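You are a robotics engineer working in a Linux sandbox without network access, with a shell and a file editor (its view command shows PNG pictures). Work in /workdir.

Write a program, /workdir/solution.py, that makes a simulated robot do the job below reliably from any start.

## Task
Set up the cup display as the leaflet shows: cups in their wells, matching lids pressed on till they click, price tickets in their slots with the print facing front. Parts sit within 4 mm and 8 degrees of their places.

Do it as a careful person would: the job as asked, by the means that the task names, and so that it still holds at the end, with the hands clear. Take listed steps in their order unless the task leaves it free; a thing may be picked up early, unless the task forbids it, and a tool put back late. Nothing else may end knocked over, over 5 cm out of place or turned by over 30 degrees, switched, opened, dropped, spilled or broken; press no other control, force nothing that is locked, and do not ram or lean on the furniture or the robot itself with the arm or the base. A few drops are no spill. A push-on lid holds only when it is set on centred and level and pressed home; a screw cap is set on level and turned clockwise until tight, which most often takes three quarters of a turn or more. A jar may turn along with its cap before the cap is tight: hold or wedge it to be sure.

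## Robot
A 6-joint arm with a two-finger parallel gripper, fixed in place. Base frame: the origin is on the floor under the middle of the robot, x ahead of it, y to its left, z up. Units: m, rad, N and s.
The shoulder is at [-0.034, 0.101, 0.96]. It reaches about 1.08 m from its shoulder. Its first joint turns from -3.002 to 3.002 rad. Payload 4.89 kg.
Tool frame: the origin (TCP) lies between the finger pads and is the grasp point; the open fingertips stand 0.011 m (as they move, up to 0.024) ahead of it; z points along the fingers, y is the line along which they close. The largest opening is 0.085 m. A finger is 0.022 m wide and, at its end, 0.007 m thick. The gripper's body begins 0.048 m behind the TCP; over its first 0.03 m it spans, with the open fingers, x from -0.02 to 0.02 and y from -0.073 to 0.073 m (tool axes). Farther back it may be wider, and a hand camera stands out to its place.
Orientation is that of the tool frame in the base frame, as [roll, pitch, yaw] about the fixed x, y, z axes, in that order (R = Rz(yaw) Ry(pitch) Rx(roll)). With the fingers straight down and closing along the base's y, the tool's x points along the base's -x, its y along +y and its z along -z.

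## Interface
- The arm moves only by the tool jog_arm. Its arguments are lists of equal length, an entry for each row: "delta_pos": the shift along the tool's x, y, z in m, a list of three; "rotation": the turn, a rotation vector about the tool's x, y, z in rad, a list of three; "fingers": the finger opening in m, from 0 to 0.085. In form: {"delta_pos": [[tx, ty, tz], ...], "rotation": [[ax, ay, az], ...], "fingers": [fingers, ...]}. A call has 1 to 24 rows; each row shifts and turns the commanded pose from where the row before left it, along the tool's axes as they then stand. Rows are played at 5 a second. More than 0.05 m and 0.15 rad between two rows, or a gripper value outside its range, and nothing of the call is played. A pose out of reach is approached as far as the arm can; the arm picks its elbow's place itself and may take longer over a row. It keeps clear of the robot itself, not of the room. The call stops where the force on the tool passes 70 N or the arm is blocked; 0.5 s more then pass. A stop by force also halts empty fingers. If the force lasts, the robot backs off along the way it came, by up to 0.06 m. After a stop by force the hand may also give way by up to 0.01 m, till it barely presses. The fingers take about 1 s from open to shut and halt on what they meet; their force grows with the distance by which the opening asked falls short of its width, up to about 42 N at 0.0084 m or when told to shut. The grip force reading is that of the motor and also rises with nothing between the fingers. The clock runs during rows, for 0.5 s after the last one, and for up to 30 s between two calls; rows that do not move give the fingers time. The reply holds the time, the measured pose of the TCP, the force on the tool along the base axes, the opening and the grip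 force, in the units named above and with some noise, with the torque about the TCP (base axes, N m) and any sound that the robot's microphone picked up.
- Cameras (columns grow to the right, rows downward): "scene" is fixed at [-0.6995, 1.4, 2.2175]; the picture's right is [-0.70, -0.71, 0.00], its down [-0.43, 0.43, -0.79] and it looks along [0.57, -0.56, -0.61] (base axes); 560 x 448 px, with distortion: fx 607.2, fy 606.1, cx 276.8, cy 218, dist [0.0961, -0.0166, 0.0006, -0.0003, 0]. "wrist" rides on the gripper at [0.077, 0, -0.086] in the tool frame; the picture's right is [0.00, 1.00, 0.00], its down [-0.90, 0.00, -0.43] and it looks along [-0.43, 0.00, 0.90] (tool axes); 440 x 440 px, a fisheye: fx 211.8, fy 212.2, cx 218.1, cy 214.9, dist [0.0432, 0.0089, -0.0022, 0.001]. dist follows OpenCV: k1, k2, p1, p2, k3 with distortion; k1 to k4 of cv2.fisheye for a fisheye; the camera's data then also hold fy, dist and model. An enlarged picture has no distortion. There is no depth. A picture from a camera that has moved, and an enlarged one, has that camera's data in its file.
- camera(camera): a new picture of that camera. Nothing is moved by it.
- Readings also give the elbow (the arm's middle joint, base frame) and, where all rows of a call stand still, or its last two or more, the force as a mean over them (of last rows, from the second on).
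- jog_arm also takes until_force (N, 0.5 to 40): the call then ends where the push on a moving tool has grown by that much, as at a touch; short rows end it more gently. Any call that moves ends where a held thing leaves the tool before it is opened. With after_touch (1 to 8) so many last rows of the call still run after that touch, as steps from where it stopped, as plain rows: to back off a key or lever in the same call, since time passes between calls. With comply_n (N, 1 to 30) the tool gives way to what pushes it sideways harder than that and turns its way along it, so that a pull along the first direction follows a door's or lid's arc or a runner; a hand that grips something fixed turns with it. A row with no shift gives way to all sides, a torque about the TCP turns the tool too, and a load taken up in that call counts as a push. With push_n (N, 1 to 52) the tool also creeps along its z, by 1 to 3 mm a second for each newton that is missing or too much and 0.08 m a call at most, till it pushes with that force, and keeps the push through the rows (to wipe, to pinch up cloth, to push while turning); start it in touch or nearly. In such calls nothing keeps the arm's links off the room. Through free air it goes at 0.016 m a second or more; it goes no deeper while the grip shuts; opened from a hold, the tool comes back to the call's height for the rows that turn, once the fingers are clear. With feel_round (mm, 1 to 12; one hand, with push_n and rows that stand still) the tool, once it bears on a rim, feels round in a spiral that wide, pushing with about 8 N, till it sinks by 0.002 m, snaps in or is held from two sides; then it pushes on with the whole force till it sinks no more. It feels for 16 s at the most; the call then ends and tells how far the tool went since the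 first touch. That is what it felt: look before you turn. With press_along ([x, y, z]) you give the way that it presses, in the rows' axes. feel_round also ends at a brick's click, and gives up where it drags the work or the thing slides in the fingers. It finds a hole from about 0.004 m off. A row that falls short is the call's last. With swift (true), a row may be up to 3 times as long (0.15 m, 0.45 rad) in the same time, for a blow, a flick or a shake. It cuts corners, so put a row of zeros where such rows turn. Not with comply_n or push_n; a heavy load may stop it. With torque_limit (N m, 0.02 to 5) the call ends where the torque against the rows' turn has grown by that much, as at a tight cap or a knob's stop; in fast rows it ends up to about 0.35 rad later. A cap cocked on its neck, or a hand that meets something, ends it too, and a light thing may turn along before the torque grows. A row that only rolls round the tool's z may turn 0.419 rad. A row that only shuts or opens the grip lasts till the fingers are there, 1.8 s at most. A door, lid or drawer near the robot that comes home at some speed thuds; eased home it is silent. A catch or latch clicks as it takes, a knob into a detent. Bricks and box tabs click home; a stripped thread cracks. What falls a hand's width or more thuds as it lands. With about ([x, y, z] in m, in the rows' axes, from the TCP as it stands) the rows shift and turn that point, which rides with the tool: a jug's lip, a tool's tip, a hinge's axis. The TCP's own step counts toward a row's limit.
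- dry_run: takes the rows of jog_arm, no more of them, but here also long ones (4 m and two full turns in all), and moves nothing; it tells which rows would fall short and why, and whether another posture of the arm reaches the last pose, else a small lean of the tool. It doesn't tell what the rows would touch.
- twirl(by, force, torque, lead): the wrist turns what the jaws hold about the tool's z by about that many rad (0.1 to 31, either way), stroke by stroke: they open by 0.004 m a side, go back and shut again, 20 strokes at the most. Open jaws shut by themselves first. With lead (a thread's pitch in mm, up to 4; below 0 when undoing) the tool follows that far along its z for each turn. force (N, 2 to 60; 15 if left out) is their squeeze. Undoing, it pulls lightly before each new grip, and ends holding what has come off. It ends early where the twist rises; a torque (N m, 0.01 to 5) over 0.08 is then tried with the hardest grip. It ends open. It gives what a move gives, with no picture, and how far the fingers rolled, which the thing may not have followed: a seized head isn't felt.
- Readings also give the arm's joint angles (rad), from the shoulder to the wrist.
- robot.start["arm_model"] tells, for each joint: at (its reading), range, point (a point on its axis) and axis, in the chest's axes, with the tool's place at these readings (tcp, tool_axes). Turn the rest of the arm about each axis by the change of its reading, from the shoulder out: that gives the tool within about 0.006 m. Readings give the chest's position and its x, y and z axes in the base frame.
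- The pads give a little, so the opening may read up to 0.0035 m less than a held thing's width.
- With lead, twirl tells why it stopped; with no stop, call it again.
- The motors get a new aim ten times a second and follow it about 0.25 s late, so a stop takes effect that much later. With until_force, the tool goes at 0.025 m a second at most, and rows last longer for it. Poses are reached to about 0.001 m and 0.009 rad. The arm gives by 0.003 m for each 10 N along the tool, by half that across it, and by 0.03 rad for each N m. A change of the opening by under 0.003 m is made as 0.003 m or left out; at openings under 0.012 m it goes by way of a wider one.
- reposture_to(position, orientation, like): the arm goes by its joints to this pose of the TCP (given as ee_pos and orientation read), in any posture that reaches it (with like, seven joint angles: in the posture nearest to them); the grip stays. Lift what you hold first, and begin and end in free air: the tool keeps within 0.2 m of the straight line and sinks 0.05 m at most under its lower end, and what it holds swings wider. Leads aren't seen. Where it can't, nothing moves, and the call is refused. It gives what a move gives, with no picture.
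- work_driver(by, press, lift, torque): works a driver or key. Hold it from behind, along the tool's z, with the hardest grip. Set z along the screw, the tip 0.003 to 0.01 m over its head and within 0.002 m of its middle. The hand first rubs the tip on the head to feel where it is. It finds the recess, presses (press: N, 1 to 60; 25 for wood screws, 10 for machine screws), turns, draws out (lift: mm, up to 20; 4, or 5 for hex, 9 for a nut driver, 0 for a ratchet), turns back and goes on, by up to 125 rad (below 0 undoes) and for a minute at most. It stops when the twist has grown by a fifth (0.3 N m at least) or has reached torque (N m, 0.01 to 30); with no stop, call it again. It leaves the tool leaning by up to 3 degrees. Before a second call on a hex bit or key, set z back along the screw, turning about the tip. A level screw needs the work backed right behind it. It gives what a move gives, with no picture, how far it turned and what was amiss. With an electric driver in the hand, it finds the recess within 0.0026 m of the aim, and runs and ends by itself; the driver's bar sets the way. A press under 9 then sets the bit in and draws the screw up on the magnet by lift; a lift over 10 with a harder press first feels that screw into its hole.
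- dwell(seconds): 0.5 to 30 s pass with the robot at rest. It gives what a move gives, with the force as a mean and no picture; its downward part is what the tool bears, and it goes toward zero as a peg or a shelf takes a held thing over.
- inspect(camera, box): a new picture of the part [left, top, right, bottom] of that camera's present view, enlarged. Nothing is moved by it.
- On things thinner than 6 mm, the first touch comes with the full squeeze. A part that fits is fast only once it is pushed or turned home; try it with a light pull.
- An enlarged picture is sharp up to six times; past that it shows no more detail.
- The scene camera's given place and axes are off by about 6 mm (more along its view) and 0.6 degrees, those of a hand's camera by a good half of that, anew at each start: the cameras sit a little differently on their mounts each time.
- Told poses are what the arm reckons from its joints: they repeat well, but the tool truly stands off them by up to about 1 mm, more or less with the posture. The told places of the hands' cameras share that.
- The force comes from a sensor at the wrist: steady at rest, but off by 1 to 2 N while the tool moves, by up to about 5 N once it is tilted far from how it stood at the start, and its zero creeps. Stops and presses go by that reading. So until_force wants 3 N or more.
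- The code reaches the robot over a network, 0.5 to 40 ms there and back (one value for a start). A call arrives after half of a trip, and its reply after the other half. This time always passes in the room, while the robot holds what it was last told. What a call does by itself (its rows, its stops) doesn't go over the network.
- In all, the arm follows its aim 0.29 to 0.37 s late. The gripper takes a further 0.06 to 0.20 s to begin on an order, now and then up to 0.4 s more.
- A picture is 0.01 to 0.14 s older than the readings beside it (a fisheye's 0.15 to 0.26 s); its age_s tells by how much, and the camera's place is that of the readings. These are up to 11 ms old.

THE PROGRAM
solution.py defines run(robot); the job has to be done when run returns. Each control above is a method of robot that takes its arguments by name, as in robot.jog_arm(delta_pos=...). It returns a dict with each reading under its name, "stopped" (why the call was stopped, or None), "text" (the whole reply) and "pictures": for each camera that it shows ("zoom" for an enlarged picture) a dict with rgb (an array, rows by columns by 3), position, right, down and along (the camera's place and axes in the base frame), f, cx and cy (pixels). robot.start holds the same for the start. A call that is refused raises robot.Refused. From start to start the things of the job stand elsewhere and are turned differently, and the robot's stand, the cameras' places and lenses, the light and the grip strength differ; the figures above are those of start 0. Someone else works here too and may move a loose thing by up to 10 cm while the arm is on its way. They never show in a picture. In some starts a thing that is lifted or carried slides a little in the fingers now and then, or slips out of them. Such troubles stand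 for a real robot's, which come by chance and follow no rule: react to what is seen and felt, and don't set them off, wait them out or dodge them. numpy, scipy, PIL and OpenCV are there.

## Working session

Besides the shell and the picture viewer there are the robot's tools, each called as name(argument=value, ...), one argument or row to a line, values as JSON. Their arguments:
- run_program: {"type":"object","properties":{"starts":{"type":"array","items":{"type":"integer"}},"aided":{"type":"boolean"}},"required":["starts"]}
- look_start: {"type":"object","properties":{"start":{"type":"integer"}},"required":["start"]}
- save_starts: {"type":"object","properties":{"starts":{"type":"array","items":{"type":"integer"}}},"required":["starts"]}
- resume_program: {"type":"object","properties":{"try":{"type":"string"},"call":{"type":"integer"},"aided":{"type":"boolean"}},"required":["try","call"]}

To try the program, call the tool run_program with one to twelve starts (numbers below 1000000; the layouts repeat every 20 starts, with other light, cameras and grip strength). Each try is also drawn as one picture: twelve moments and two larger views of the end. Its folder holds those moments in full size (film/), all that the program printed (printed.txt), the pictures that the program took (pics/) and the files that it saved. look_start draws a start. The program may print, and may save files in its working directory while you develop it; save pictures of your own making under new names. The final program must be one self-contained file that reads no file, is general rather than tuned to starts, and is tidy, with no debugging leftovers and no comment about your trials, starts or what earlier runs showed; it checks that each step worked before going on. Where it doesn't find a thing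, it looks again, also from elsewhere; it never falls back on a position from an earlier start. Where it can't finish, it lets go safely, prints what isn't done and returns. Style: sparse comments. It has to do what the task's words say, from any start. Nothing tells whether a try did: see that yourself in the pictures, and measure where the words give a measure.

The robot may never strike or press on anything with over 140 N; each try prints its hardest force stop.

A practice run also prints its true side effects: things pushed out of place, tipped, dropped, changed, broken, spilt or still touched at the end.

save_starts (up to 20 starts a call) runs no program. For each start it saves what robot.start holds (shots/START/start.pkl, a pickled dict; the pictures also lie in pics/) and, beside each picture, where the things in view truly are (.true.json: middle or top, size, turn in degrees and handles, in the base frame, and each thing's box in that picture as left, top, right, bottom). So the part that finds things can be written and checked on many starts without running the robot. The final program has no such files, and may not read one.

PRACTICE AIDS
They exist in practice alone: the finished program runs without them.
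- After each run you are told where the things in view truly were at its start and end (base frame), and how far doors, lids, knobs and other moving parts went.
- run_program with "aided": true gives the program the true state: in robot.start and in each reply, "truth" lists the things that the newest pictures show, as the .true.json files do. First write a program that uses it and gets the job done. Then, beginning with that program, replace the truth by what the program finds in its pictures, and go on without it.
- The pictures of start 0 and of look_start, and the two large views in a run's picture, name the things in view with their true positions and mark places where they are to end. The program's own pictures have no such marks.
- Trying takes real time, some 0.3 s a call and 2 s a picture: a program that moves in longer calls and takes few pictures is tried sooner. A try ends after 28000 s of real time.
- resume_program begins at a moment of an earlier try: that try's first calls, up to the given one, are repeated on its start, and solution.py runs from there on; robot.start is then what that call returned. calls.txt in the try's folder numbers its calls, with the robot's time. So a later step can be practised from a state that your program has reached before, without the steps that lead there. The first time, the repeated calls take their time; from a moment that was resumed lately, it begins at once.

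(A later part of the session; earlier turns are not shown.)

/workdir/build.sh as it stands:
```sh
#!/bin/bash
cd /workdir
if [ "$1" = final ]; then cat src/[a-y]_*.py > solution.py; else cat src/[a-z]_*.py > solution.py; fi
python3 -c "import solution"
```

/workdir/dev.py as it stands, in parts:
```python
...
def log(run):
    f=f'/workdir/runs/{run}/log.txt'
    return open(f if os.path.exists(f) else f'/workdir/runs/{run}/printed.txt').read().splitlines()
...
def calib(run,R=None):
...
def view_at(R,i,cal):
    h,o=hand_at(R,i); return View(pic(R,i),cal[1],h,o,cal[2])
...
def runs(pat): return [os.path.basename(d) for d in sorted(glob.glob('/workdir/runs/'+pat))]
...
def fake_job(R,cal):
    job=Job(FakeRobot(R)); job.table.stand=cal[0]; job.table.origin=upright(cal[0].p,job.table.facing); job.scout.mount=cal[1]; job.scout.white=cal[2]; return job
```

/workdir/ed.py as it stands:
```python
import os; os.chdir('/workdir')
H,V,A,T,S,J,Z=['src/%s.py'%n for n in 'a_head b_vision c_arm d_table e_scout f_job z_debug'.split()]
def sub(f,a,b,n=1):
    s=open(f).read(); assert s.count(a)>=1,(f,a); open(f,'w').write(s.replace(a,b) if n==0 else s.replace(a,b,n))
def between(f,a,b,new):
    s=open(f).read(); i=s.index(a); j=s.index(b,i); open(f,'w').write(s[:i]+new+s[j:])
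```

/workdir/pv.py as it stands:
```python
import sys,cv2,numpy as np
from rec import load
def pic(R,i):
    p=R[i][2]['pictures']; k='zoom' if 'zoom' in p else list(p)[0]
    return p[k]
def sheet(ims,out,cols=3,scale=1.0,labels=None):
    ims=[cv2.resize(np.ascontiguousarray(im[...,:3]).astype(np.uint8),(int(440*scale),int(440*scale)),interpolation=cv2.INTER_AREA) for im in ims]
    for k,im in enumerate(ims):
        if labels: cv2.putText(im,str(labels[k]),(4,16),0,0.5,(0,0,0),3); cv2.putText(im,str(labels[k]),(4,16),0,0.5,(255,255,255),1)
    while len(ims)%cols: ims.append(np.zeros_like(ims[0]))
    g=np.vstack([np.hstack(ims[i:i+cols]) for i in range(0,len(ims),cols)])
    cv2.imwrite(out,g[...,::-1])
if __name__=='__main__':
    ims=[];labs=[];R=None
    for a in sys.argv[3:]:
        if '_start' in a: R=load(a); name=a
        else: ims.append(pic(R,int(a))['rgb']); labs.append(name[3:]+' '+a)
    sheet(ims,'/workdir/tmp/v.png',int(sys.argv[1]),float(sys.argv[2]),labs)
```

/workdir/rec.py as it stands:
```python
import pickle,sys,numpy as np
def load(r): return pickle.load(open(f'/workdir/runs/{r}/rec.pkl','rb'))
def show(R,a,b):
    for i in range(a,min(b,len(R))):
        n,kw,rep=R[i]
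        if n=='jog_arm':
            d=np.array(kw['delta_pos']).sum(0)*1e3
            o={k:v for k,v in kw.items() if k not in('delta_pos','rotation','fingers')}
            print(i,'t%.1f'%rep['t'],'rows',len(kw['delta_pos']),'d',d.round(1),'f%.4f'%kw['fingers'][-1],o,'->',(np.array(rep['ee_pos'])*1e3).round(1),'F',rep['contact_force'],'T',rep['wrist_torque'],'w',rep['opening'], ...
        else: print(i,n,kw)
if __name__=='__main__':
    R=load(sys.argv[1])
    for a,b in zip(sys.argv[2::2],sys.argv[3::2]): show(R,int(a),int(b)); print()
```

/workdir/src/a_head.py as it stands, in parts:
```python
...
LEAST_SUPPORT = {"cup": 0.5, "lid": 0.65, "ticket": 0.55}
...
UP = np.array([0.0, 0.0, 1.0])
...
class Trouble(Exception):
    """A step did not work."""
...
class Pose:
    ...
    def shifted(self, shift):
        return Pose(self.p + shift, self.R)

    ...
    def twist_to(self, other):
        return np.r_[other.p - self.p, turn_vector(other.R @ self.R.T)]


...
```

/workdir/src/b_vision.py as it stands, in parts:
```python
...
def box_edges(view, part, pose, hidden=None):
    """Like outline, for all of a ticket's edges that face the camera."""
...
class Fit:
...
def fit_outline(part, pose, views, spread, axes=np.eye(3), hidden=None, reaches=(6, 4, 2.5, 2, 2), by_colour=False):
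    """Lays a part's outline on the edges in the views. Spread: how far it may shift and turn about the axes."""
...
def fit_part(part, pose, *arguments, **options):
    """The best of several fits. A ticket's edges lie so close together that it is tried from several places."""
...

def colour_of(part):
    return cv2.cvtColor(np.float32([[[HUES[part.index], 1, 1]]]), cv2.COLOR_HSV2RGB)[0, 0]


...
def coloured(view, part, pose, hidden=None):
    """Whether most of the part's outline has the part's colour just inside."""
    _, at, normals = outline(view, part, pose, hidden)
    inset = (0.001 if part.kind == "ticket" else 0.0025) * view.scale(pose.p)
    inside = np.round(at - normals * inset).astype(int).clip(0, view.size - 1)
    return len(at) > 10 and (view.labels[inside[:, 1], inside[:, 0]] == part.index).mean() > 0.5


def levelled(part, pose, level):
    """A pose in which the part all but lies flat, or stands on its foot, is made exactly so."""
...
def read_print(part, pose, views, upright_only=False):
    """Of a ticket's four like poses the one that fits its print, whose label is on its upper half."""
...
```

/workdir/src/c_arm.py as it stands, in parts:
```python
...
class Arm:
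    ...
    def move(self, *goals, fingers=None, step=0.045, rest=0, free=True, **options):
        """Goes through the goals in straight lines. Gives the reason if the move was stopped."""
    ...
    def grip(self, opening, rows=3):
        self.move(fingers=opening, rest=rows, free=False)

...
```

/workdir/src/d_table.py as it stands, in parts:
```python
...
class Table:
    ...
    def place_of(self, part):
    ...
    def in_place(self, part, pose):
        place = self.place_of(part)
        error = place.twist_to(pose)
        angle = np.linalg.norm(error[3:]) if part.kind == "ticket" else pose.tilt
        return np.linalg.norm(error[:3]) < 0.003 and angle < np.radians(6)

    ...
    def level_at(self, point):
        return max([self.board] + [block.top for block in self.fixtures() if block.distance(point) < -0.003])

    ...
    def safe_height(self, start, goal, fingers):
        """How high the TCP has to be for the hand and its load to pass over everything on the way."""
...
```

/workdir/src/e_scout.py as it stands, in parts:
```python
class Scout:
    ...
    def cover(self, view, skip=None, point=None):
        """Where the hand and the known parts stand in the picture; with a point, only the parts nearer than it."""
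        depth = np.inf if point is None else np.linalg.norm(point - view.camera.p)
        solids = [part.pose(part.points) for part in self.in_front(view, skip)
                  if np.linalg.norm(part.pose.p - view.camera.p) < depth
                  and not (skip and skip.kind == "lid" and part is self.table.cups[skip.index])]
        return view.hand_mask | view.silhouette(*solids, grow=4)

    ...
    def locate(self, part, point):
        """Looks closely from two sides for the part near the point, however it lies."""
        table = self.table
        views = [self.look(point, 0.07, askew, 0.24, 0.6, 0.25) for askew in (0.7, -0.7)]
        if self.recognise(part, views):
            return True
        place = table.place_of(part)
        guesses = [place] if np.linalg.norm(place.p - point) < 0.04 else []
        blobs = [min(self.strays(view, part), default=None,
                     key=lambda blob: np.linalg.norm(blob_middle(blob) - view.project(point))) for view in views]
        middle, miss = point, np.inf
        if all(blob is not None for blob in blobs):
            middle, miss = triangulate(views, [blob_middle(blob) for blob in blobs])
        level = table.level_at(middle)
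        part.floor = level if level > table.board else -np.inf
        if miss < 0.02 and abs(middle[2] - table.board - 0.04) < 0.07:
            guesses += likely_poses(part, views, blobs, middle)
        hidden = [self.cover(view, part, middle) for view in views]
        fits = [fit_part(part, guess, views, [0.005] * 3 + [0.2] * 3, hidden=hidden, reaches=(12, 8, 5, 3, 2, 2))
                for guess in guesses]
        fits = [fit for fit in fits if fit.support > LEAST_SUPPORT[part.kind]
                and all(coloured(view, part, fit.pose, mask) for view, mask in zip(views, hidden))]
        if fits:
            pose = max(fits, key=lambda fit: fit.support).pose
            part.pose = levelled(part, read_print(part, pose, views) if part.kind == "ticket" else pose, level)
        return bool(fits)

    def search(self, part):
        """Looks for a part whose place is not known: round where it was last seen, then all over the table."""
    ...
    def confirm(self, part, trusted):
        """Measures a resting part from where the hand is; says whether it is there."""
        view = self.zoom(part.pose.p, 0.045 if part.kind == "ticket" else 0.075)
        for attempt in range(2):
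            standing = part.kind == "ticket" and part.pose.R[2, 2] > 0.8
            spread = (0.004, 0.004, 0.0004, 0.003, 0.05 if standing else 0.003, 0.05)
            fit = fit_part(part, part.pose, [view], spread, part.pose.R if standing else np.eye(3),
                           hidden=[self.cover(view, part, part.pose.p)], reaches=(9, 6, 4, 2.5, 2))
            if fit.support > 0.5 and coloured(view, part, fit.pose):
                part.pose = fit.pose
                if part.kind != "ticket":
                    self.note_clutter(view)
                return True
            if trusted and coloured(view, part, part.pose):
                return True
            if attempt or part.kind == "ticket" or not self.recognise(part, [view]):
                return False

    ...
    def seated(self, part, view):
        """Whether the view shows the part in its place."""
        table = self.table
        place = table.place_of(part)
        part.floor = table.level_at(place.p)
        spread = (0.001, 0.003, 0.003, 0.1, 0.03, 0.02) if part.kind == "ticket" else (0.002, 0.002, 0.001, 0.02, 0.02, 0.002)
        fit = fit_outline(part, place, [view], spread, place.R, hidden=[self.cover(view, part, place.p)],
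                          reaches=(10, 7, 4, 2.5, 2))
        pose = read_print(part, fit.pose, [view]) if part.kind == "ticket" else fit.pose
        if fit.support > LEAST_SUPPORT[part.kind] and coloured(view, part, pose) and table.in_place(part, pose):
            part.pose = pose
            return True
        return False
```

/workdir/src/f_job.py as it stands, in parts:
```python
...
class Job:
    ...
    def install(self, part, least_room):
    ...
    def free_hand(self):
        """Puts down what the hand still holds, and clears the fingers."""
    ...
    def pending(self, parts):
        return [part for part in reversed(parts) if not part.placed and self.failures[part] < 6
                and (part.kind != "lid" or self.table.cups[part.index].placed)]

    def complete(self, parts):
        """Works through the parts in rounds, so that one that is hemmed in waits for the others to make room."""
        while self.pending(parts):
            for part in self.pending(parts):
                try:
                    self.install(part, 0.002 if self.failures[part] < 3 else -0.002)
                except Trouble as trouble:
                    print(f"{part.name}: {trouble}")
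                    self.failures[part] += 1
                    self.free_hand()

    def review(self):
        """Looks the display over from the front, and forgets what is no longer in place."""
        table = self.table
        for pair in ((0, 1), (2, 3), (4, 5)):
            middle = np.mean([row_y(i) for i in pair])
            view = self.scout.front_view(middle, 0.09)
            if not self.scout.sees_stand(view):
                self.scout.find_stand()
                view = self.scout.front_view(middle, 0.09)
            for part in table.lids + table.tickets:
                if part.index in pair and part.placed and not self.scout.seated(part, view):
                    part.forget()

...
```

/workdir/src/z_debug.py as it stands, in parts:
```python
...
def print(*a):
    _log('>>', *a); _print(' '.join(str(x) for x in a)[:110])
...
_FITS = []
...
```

View /workdir/tmp/v.png

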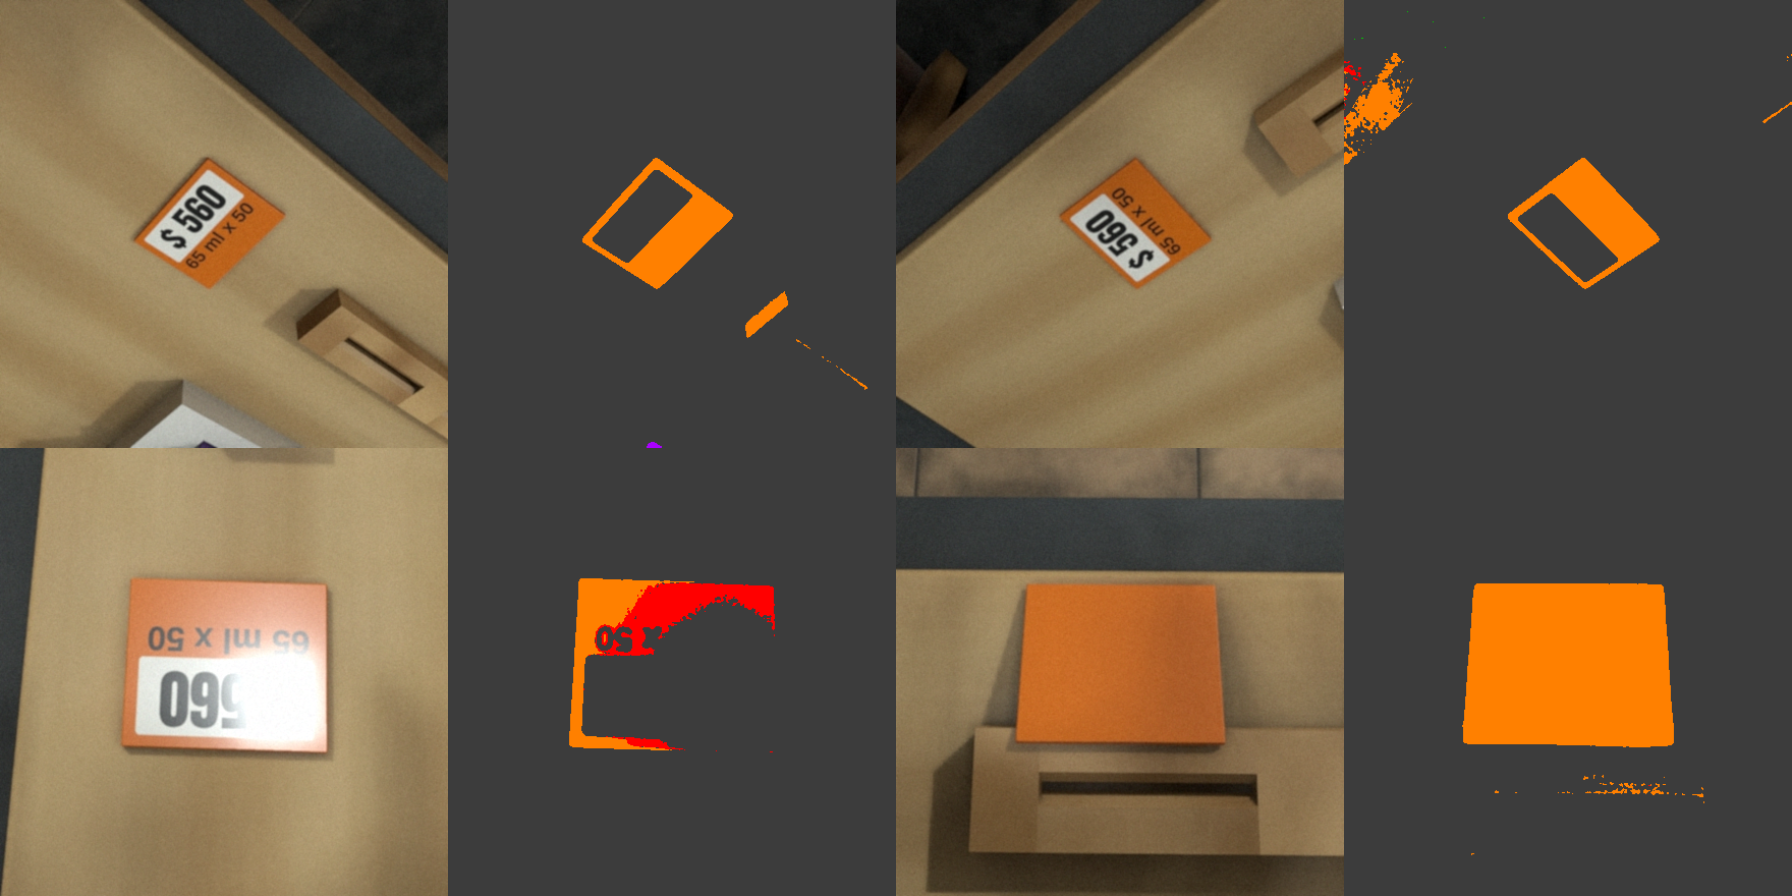

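```bash
cd /workdir && cat > e6.py <<'EOF'
from ed import *
sub(S,'''            if fit.support > 0.5 and coloured(view, part, fit.pose):
                part.pose = fit.pose''','''            if fit.support > (0.5 if coloured(view, part, fit.pose) else 0.85):
                part.pose = fit.pose''')
between(S,'        fits = [fit_part(part, guess, views,','        return bool(fits)','''        poses = [fit_part(part, guess, views, [0.005] * 3 + [0.2] * 3, hidden=hidden, reaches=(12, 8, 5, 3, 2, 2)).pose
                 for guess in guesses]
        fits = [Fit(pose, support_of(part, pose, views, hidden), 1) for pose in poses
                if any(coloured(view, part, pose, mask) for view, mask in zip(views, hidden))]
        fits = [fit for fit in fits if fit.support > LEAST_SUPPORT[part.kind]]
        if fits:
            pose = max(fits, key=lambda fit: fit.support).pose
            part.pose = levelled(part, read_print(part, pose, views) if part.kind == "ticket" else pose, level)
''')
sub(V,'def colour_of(part):','''def support_of(part, pose, views, hidden):
    """The share of the part's edges that the views bear out, when each view may be off by a little."""
    return np.mean([fit_outline(part, pose, [view], [0.0007] * 3 + [0.002] * 3, hidden=[mask], reaches=(4, 2.5, 2)).support
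                    for view, mask in zip(views, hidden)])


def colour_of(part):''')
sub(S,'''        fit = fit_outline(part, place, [view], spread, place.R, hidden=[self.cover(view, part, place.p)],
                          reaches=(10, 7, 4, 2.5, 2))''','''        fit = fit_part(part, place, [view], spread, place.R, hidden=[self.cover(view, part, place.p)],
                       reaches=(10, 7, 4, 2.5, 2))''')
between(J,'    def complete(','    def review','''    def complete(self, parts):
        """Works through the parts. One that has fallen comes next; one that is hemmed in waits for the others."""
        fallen = None
        while self.pending(parts):
            part = min(self.pending(parts), key=lambda part: (part is not fallen, self.failures[part]))
            self.grasp = fallen = None
            try:
                self.install(part, 0.002 if self.failures[part] < 3 else -0.002)
            except Trouble as trouble:
                print(f"{part.name}: {trouble}")
                self.failures[part] += 1
                fallen = self.table.held
                self.free_hand()

''')
sub(J,'self.failures[part] < 6','self.failures[part] < 8')
open(Z,'a').write('''
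_so = support_of
def support_of(*a):
    n = len(_FITS); r = _so(*a); _FITS[n:] = [Fit(a[1], -r, 1)]; return r
_DROP = {'ticket': 0.0, 'lid': 0.0, 'cup': 0.0}
_carry = Job.carry
def _carry2(self, part, pose):
    arm, table = self.arm, self.table
    if not hasattr(self, 'rng'):
        self.rng = np.random.default_rng(int(np.asarray(arm.robot.start['pictures']['wrist']['rgb']).sum())); self.dropped = set()
    if part not in self.dropped:
        self.dropped.add(part)
        if self.rng.random() < _DROP[part.kind]:
            goal, start = pose @ part.in_hand.inverse, arm.aim
            height = table.safe_height(start, goal, arm.fingers)
            a, b = [p.shifted(UP * max(height - p.p[2], 0)) for p in (start, goal)]
            s, tight = self.rng.uniform(-0.5, 0.9), arm.fingers
            if s < 0: arm.move(between(start, a, (s + 0.5) / 0.5), step=0.035)
            else: arm.move(a, between(a, b, s), step=0.035)
            arm.move(*([a] if s < 0 else []), between(a, b, min(max(s, 0) + 0.3, 1)), fingers=self.grasp.slack + 0.008, step=0.035, rest=2)
            arm.grip(tight)
            raise Trouble('INJECTED drop at %.2f' % s)
    _carry(self, part, pose)
Job.carry = _carry2
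''')
EOF
python3 e6.py && ./build.sh && cat > t17.py <<'EOF'
from dev import *
# seated on recorded views; lids on bare cups must fail
for run in runs('014_*')+runs('013_start[068]'):
    R=load(run); cal=calib(run,R); job=fake_job(R,cal); sc=job.scout; tb=job.table
    out=[];bare=[]
    for l in log(run):
        m=re.search(r'\[(\d+) \d+s\] seated (\w+) (\w+) (\w+)',l)
        if m:
            p=[q for q in tb.parts if q.name==m.group(2)+' '+m.group(3)][0]
            v=view_at(R,int(m.group(1)),cal)
            ok=sc.seated(p,v); p.placed=True
            if not ok: out.append((m.group(1),p.name,m.group(4))); p.pose=tb.place_of(p)
            if p.kind=='cup':
                lid=tb.lids[p.index]; bare.append(sc.seated(lid,v)); lid.pose=None
    print(run,out,sum(bare))
EOF
python3 t17.py
```

```text
014_start17 [] 0
014_start18 [] 0
014_start19 [] 0
014_start21 [('581', 'purple ticket', 'True')] 0
014_start22 [] 0
014_start23 [] 0
014_start24 [] 0
014_start25 [] 0
013_start0 [('296', 'yellow ticket', 'True')] 0
013_start6 [] 0
013_start8 [] 0
```

```bash
cd /workdir && cat > t18.py <<'EOF'
from dev import *
ims=[]
for run,i,k in (('014_start21',581,5),('013_start0',296,0),('014_start24',261,2)):
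    R=load(run); cal=calib(run,R); job=fake_job(R,cal); sc=job.scout; tb=job.table
    for q in tb.parts: q.pose=tb.place_of(q)
    p=tb.tickets[k]; v=view_at(R,i,cal); place=tb.place_of(p); p.floor=tb.level_at(place.p)
    spread=(0.001, 0.003, 0.003, 0.1, 0.03, 0.02)
    for f in (fit_outline,fit_part):
        fit=f(p,place,[v],spread,place.R,hidden=[sc.cover(v,p,place.p)],reaches=(10,7,4,2.5,2))
        pose=read_print(p,fit.pose,[v])
        print(run,fit.support,place.twist_to(fit.pose)*1e3,coloured(v,p,fit.pose),tb.in_place(p,pose))
    im=v.rgb.astype(np.uint8).copy()
    for a in box_edges(v,p,fit.pose)[1]: cv2.circle(im,tuple(int(x) for x in a),1,(255,0,0),-1)
    ims+=[im]
sheet(ims,'tmp/v.png',3,1.2)
EOF
python3 t18.py
```

```text
014_start21 0.6527777777777778 [ 0.44 -0.28 -2.15  7.96  4.04  6.66] True True
014_start21 0.8611111111111112 [ 2.3  -0.66 -2.   -5.34  5.57  1.04] True False
013_start0 0.8333333333333334 [ 0.53 -0.03 -0.87 -1.72  8.42 -1.65] True True
013_start0 0.8450704225352113 [ -1.48  -0.35  -3.09 -13.03   5.65  -8.35] False False
014_start24 0.4696969696969697 [-0.28 -0.21  0.18  2.22 -4.85  1.33] False True
014_start24 0.96875 [ -0.54  -0.21  -1.32   0.88 -18.94  -0.33] True True
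```

View /workdir/tmp/v.png

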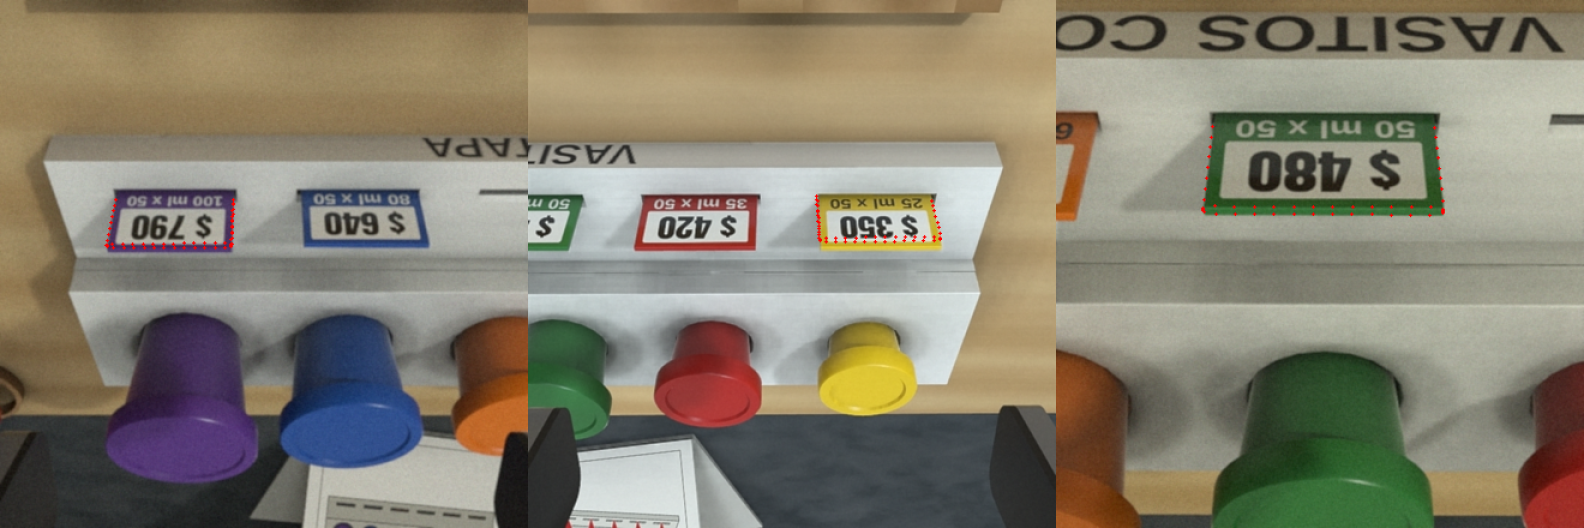

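```bash
cd /workdir && cat > e7.py <<'EOF'
from ed import *
sub(S,'''        fit = fit_part(part, place, [view], spread, place.R, hidden=[self.cover(view, part, place.p)],
                       reaches=(10, 7, 4, 2.5, 2))''','''        fit = fit_outline(part, place, [view], spread, place.R, hidden=[self.cover(view, part, place.p)],
                          reaches=(12, 8, 4, 2.5, 2), by_colour=part.kind == "ticket")''')
EOF
python3 e7.py && ./build.sh && sed -i "s/for run in .*/for run in runs('01[234]_*'):\n    if run=='013_start17': continue/" t17.py && python3 t17.py; sed -i "s/^_DROP = .*/_DROP = {'ticket': 0.7, 'lid': 0.0, 'cup': 0.0}/" src/z_debug.py; ./build.sh
```

```text
012_start1 [] 0
012_start8 [] 0
012_start9 [] 0
013_start0 [] 0
013_start10 [('459', 'blue lid', 'True')] 0
013_start14 [] 0
013_start16 [] 0
013_start6 [] 0
013_start8 [] 0
013_start9 [] 0
014_start17 [] 0
014_start18 [] 0
014_start19 [] 0
014_start21 [] 0
014_start22 [] 0
014_start23 [] 0
014_start24 [] 0
014_start25 [] 0
```

```bash
cd /workdir && sed -i 's/reaches=(12, 8, 4, 2.5, 2), by_colour/reaches=(10, 7, 4, 2.5, 2), by_colour/' src/e_scout.py && ./build.sh && python3 t17.py | grep -v "\[\] 0"; cat > summ.py <<'EOF'
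import sys,glob,re
for f in sorted(glob.glob('/workdir/runs/%s/log.txt'%sys.argv[1])):
    print('==',f.split('/')[-2]); L=open(f).read().splitlines(); on=False
    for l in L:
        if l.startswith('>>'): on=True
        if on and not re.search(r'sees_stand True|close_on True|\] search |snap|press_home',l): print(re.sub(r' +',' ',re.sub(r'(\d\.\d)\d+ ',r'\1 ',l) if 'sup [' not in l and ' w 0' not in l else l)[:int(sys.argv[2]) if len(sys.argv)>2 else 170])
        if re.search(r'seated .* True',l): on=False
EOF
```

```text
(no output)
```

run_program(
  starts=[2,3,5,17],
)

```text
start 2: the program ran to its end; ended at 627 s after 374 calls; force stops 0; side effects: none; picture: runs/015_start2/film.png
truly, at the start (base frame, m): yellow cup middle [0.705, 0.54, 0.749], turned -90.0 degrees; red cup middle [0.606, 0.475, 0.752], turned -46.0 degrees; green cup middle [0.79, 0.457, 0.754], turned -90.0 degrees; orange cup middle [0.62, 0.54, 0.757], turned -90.0 degrees; blue cup middle [0.79, 0.54, 0.76], turned -90.0 degrees; purple cup middle [0.705, 0.457, 0.762], turned -90.0 degrees; yellow price ticket middle [0.617, 0.215, 0.752], turned -90.0 degrees; red price ticket middle [0.617, 0.084, 0.752], turned -90.0 degrees; green price ticket middle [0.617, 0.345, 0.752], turned -90.0 degrees; orange price ticket middle [0.617, 0.019, 0.752], turned -90.0 degrees; blue price ticket middle [0.617, 0.149, 0.752], turned -90.0 degrees; purple price ticket middle [0.617, 0.28, 0.752], turned -90.0 degrees; yellow lid middle [0.615, -0.178, 0.737], turned -90.0 degrees; red lid middle [0.789, -0.178, 0.737], turned -90.0 degrees; green lid middle [0.702, -0.093, 0.737], turned -90.0 degrees; orange lid middle [0.789, -0.093, 0.737], turned -90.0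 degrees
truly, at the end (base frame, m): yellow cup middle [0.771, 0.352, 0.771], turned -90.0 degrees; red cup middle [0.771, 0.283, 0.774], turned -45.0 degrees; green cup middle [0.771, 0.215, 0.776], turned -89.0 degrees; orange cup middle [0.771, 0.148, 0.779], turned -89.0 degrees; blue cup middle [0.77, 0.081, 0.782], turned -90.0 degrees; purple cup middle [0.772, 0.012, 0.784], turned -89.0 degrees; yellow price ticket middle [0.701, 0.352, 0.755], turned -90.0 degrees; red price ticket middle [0.701, 0.283, 0.755], turned -90.0 degrees; green price ticket middle [0.701, 0.215, 0.755], turned -90.0 degrees; orange price ticket middle [0.701, 0.149, 0.755], turned -90.0 degrees; blue price ticket middle [0.701, 0.08, 0.755], turned -90.0 degrees; purple price ticket middle [0.701, 0.013, 0.755], turned -90.0 degrees; yellow lid middle [0.771, 0.352, 0.787], turned -90.0 degrees; red lid middle [0.771, 0.283, 0.792], turned -60.0 degrees; green lid middle [0.771, 0.215, 0.797], turned -90.0 degrees; orange lid middle [0.771, 0.148, 0.803], turned -129.0 degrees
purple ticket: INJECTED drop at -0.15
blue ticket: INJECTED drop at -0.49
green ticket: INJECTED drop at -0.35
red ticket: INJECTED drop at 0.64
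yellow ticket: INJECTED drop at -0.04
The display is set up.

start 3: the program ran to its end; ended at 1267 s after 755 calls; force stops 0; side effects: none; picture: runs/015_start3/film.png
truly, at the start (base frame, m): yellow cup middle [0.705, 0.34, 0.749], turned -90.0 degrees; red cup middle [0.62, 0.257, 0.752], turned -90.0 degrees; green cup middle [0.782, 0.272, 0.754], turned -169.0 degrees; orange cup middle [0.62, 0.34, 0.757], turned -90.0 degrees; blue cup middle [0.79, 0.34, 0.76], turned -90.0 degrees; purple cup middle [0.705, 0.257, 0.762], turned -90.0 degrees; yellow price ticket middle [0.617, 0.015, 0.752], turned -90.0 degrees; red price ticket middle [0.617, -0.116, 0.752], turned -90.0 degrees; green price ticket middle [0.617, 0.145, 0.752], turned -90.0 degrees; orange price ticket middle [0.617, -0.181, 0.752], turned -90.0 degrees; blue price ticket middle [0.617, -0.051, 0.752], turned -90.0 degrees; purple price ticket middle [0.617, 0.08, 0.752], turned -90.0 degrees; yellow lid middle [0.615, -0.378, 0.737], turned -90.0 degrees; red lid middle [0.795, -0.364, 0.737], turned -81.0 degrees; green lid middle [0.702, -0.293, 0.737], turned -90.0 degrees; orange lid middle [0.789, -0.293, 0.737], turned -90.0 degrees
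truly, at the end (base frame, m): yellow cup middle [0.772, 0.152, 0.771], turned -89.0 degrees; red cup middle [0.771, 0.083, 0.774], turned -90.0 degrees; green cup middle [0.771, 0.016, 0.776], turned 117.0 degrees; orange cup middle [0.771, -0.052, 0.779], turned -88.0 degrees; blue cup middle [0.771, -0.121, 0.782], turned -90.0 degrees; purple cup middle [0.772, -0.187, 0.784], turned -89.0 degrees; yellow price ticket middle [0.701, 0.151, 0.755], turned -90.0 degrees; red price ticket middle [0.701, 0.084, 0.755], turned -90.0 degrees; green price ticket middle [0.701, 0.016, 0.755], turned -90.0 degrees; orange price ticket middle [0.701, -0.052, 0.755], turned -90.0 degrees; blue price ticket middle [0.701, -0.119, 0.755], turned -90.0 degrees; purple price ticket middle [0.701, -0.187, 0.755], turned -90.0 degrees; yellow lid middle [0.772, 0.152, 0.787], turned -146.0 degrees; red lid middle [0.771, 0.083, 0.792], turned 178.0 degrees; green lid middle [0.771, 0.016, 0.797], turned -90.0 degrees; orange lid middle [0.771, -0.052, 0.803], turned -127.0 degrees
blue ticket: INJECTED drop at -0.01
orange ticket: INJECTED drop at -0.06
green ticket: INJECTED drop at 0.18
green ticket: it could not be taken
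yellow ticket: INJECTED drop at 0.37
green ticket: it could not be taken
green ticket: the hand has no room to put it in
The display is set up.

start 5: the program ran to its end; ended at 652 s after 396 calls; force stops 0; side effects: none; picture: runs/015_start5/film.png
truly, at the start (base frame, m): yellow cup middle [0.555, 0.49, 0.749], turned -90.0 degrees; red cup middle [0.47, 0.407, 0.752], turned -90.0 degrees; green cup middle [0.64, 0.407, 0.754], turned -90.0 degrees; orange cup middle [0.47, 0.49, 0.757], turned -90.0 degrees; blue cup middle [0.64, 0.49, 0.76], turned -90.0 degrees; purple cup middle [0.555, 0.407, 0.762], turned -90.0 degrees; yellow price ticket middle [0.467, 0.165, 0.752], turned -90.0 degrees; red price ticket middle [0.467, 0.034, 0.752], turned -90.0 degrees; green price ticket middle [0.467, 0.295, 0.752], turned -90.0 degrees; orange price ticket middle [0.467, -0.031, 0.752], turned -90.0 degrees; blue price ticket middle [0.467, 0.099, 0.752], turned -90.0 degrees; purple price ticket middle [0.467, 0.23, 0.752], turned -90.0 degrees; yellow lid middle [0.465, -0.228, 0.737], turned -90.0 degrees; red lid middle [0.631, -0.246, 0.737], turned 141.0 degrees; green lid middle [0.552, -0.143, 0.737], turned -90.0 degrees; orange lid middle [0.639, -0.143, 0.737], turned -90.0 degrees
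truly, at the end (base frame, m): yellow cup middle [0.62, 0.302, 0.771], turned -90.0 degrees; red cup middle [0.622, 0.233, 0.774], turned -90.0 degrees; green cup middle [0.621, 0.166, 0.776], turned -90.0 degrees; orange cup middle [0.62, 0.098, 0.779], turned -90.0 degrees; blue cup middle [0.621, 0.029, 0.782], turned -88.0 degrees; purple cup middle [0.621, -0.037, 0.784], turned -90.0 degrees; yellow price ticket middle [0.506, 0.262, 0.733], turned -90.0 degrees; red price ticket middle [0.551, 0.234, 0.755], turned -90.0 degrees; green price ticket middle [0.55, 0.166, 0.755], turned -90.0 degrees; orange price ticket middle [0.551, 0.098, 0.755], turned -90.0 degrees; blue price ticket middle [0.551, 0.031, 0.755], turned -90.0 degrees; purple price ticket middle [0.551, -0.038, 0.755], turned -90.0 degrees; yellow lid middle [0.62, 0.302, 0.787], turned -90.0 degrees; red lid middle [0.622, 0.233, 0.792], turned 141.0 degrees; green lid middle [0.621, 0.166, 0.797], turned -90.0 degrees; orange lid middle [0.62, 0.098, 0.803], turned -130.0 degrees
purple ticket: INJECTED drop at 0.54
purple ticket: the way was cut short: stopped in row 4: the held thing left the tool; the commanded pose is no
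green ticket: the way was cut short: stopped in row 4: the held thing left the tool; the commanded pose is now
green ticket: the way was cut short: stopped in row 4: the held thing left the tool; the commanded pose is now
red ticket: the way was cut short: stopped in row 5: the held thing left the tool; the commanded pose is now t
yellow ticket: INJECTED drop at 0.71
yellow ticket: the hand has no room to take it
yellow ticket: the hand has no room to take it
yellow ticket: the hand has no room to take it
yellow ticket: the hand has no room to take it
yellow ticket: the hand has no room to take it
yellow ticket: the hand has no room to take it
yellow ticket: the hand has no room to take it
Not done: yellow ticket

start 17: the program ran to its end; ended at 874 s after 521 calls; force stops 0; side effects: none; picture: runs/015_start17/film.png
truly, at the start (base frame, m): yellow cup middle [0.76, 0.426, 0.749], turned -90.0 degrees; red cup middle [0.67, 0.357, 0.752], turned -90.0 degrees; green cup middle [0.84, 0.357, 0.754], turned -90.0 degrees; orange cup middle [0.67, 0.44, 0.757], turned -90.0 degrees; blue cup middle [0.84, 0.44, 0.76], turned -90.0 degrees; purple cup middle [0.755, 0.357, 0.762], turned -90.0 degrees; yellow price ticket middle [0.667, 0.115, 0.752], turned -90.0 degrees; red price ticket middle [0.667, -0.016, 0.752], turned -90.0 degrees; green price ticket middle [0.667, 0.245, 0.752], turned -90.0 degrees; orange price ticket middle [0.667, -0.081, 0.752], turned -90.0 degrees; blue price ticket middle [0.667, 0.049, 0.752], turned -90.0 degrees; purple price ticket middle [0.667, 0.18, 0.752], turned -90.0 degrees; yellow lid middle [0.665, -0.278, 0.737], turned -90.0 degrees; red lid middle [0.839, -0.278, 0.737], turned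 -90.0 degrees; green lid middle [0.752, -0.193, 0.737], turned -90.0 degrees; orange lid middle [0.839, -0.193, 0.737], turned -90.0 degrees
truly, at the end (base frame, m): yellow cup middle [0.821, 0.252, 0.771], turned -90.0 degrees; red cup middle [0.821, 0.184, 0.774], turned -90.0 degrees; green cup middle [0.821, 0.116, 0.776], turned -89.0 degrees; orange cup middle [0.821, 0.048, 0.779], turned -89.0 degrees; blue cup middle [0.821, -0.019, 0.782], turned -90.0 degrees; purple cup middle [0.822, -0.087, 0.784], turned -89.0 degrees; yellow price ticket middle [0.751, 0.252, 0.755], turned -91.0 degrees; red price ticket middle [0.751, 0.184, 0.755], turned -90.0 degrees; green price ticket middle [0.751, 0.116, 0.755], turned -90.0 degrees; orange price ticket middle [0.751, 0.048, 0.755], turned -90.0 degrees; blue price ticket middle [0.751, -0.02, 0.755], turned -90.0 degrees; purple price ticket middle [0.751, -0.087, 0.755], turned -90.0 degrees; yellow lid middle [0.821, 0.252, 0.787], turned -90.0 degrees; red lid middle [0.821, 0.184, 0.792], turned -59.0 degrees; green lid middle [0.821, 0.116, 0.797], turned -90.0 degrees; orange lid middle [0.821, 0.048, 0.803], turned -130.0 degrees
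purple ticket: INJECTED drop at -0.44
blue ticket: INJECTED drop at -0.48
green ticket: INJECTED drop at 0.46
red ticket: INJECTED drop at 0.18
yellow ticket: INJECTED drop at 0.26
The display is set up.
```

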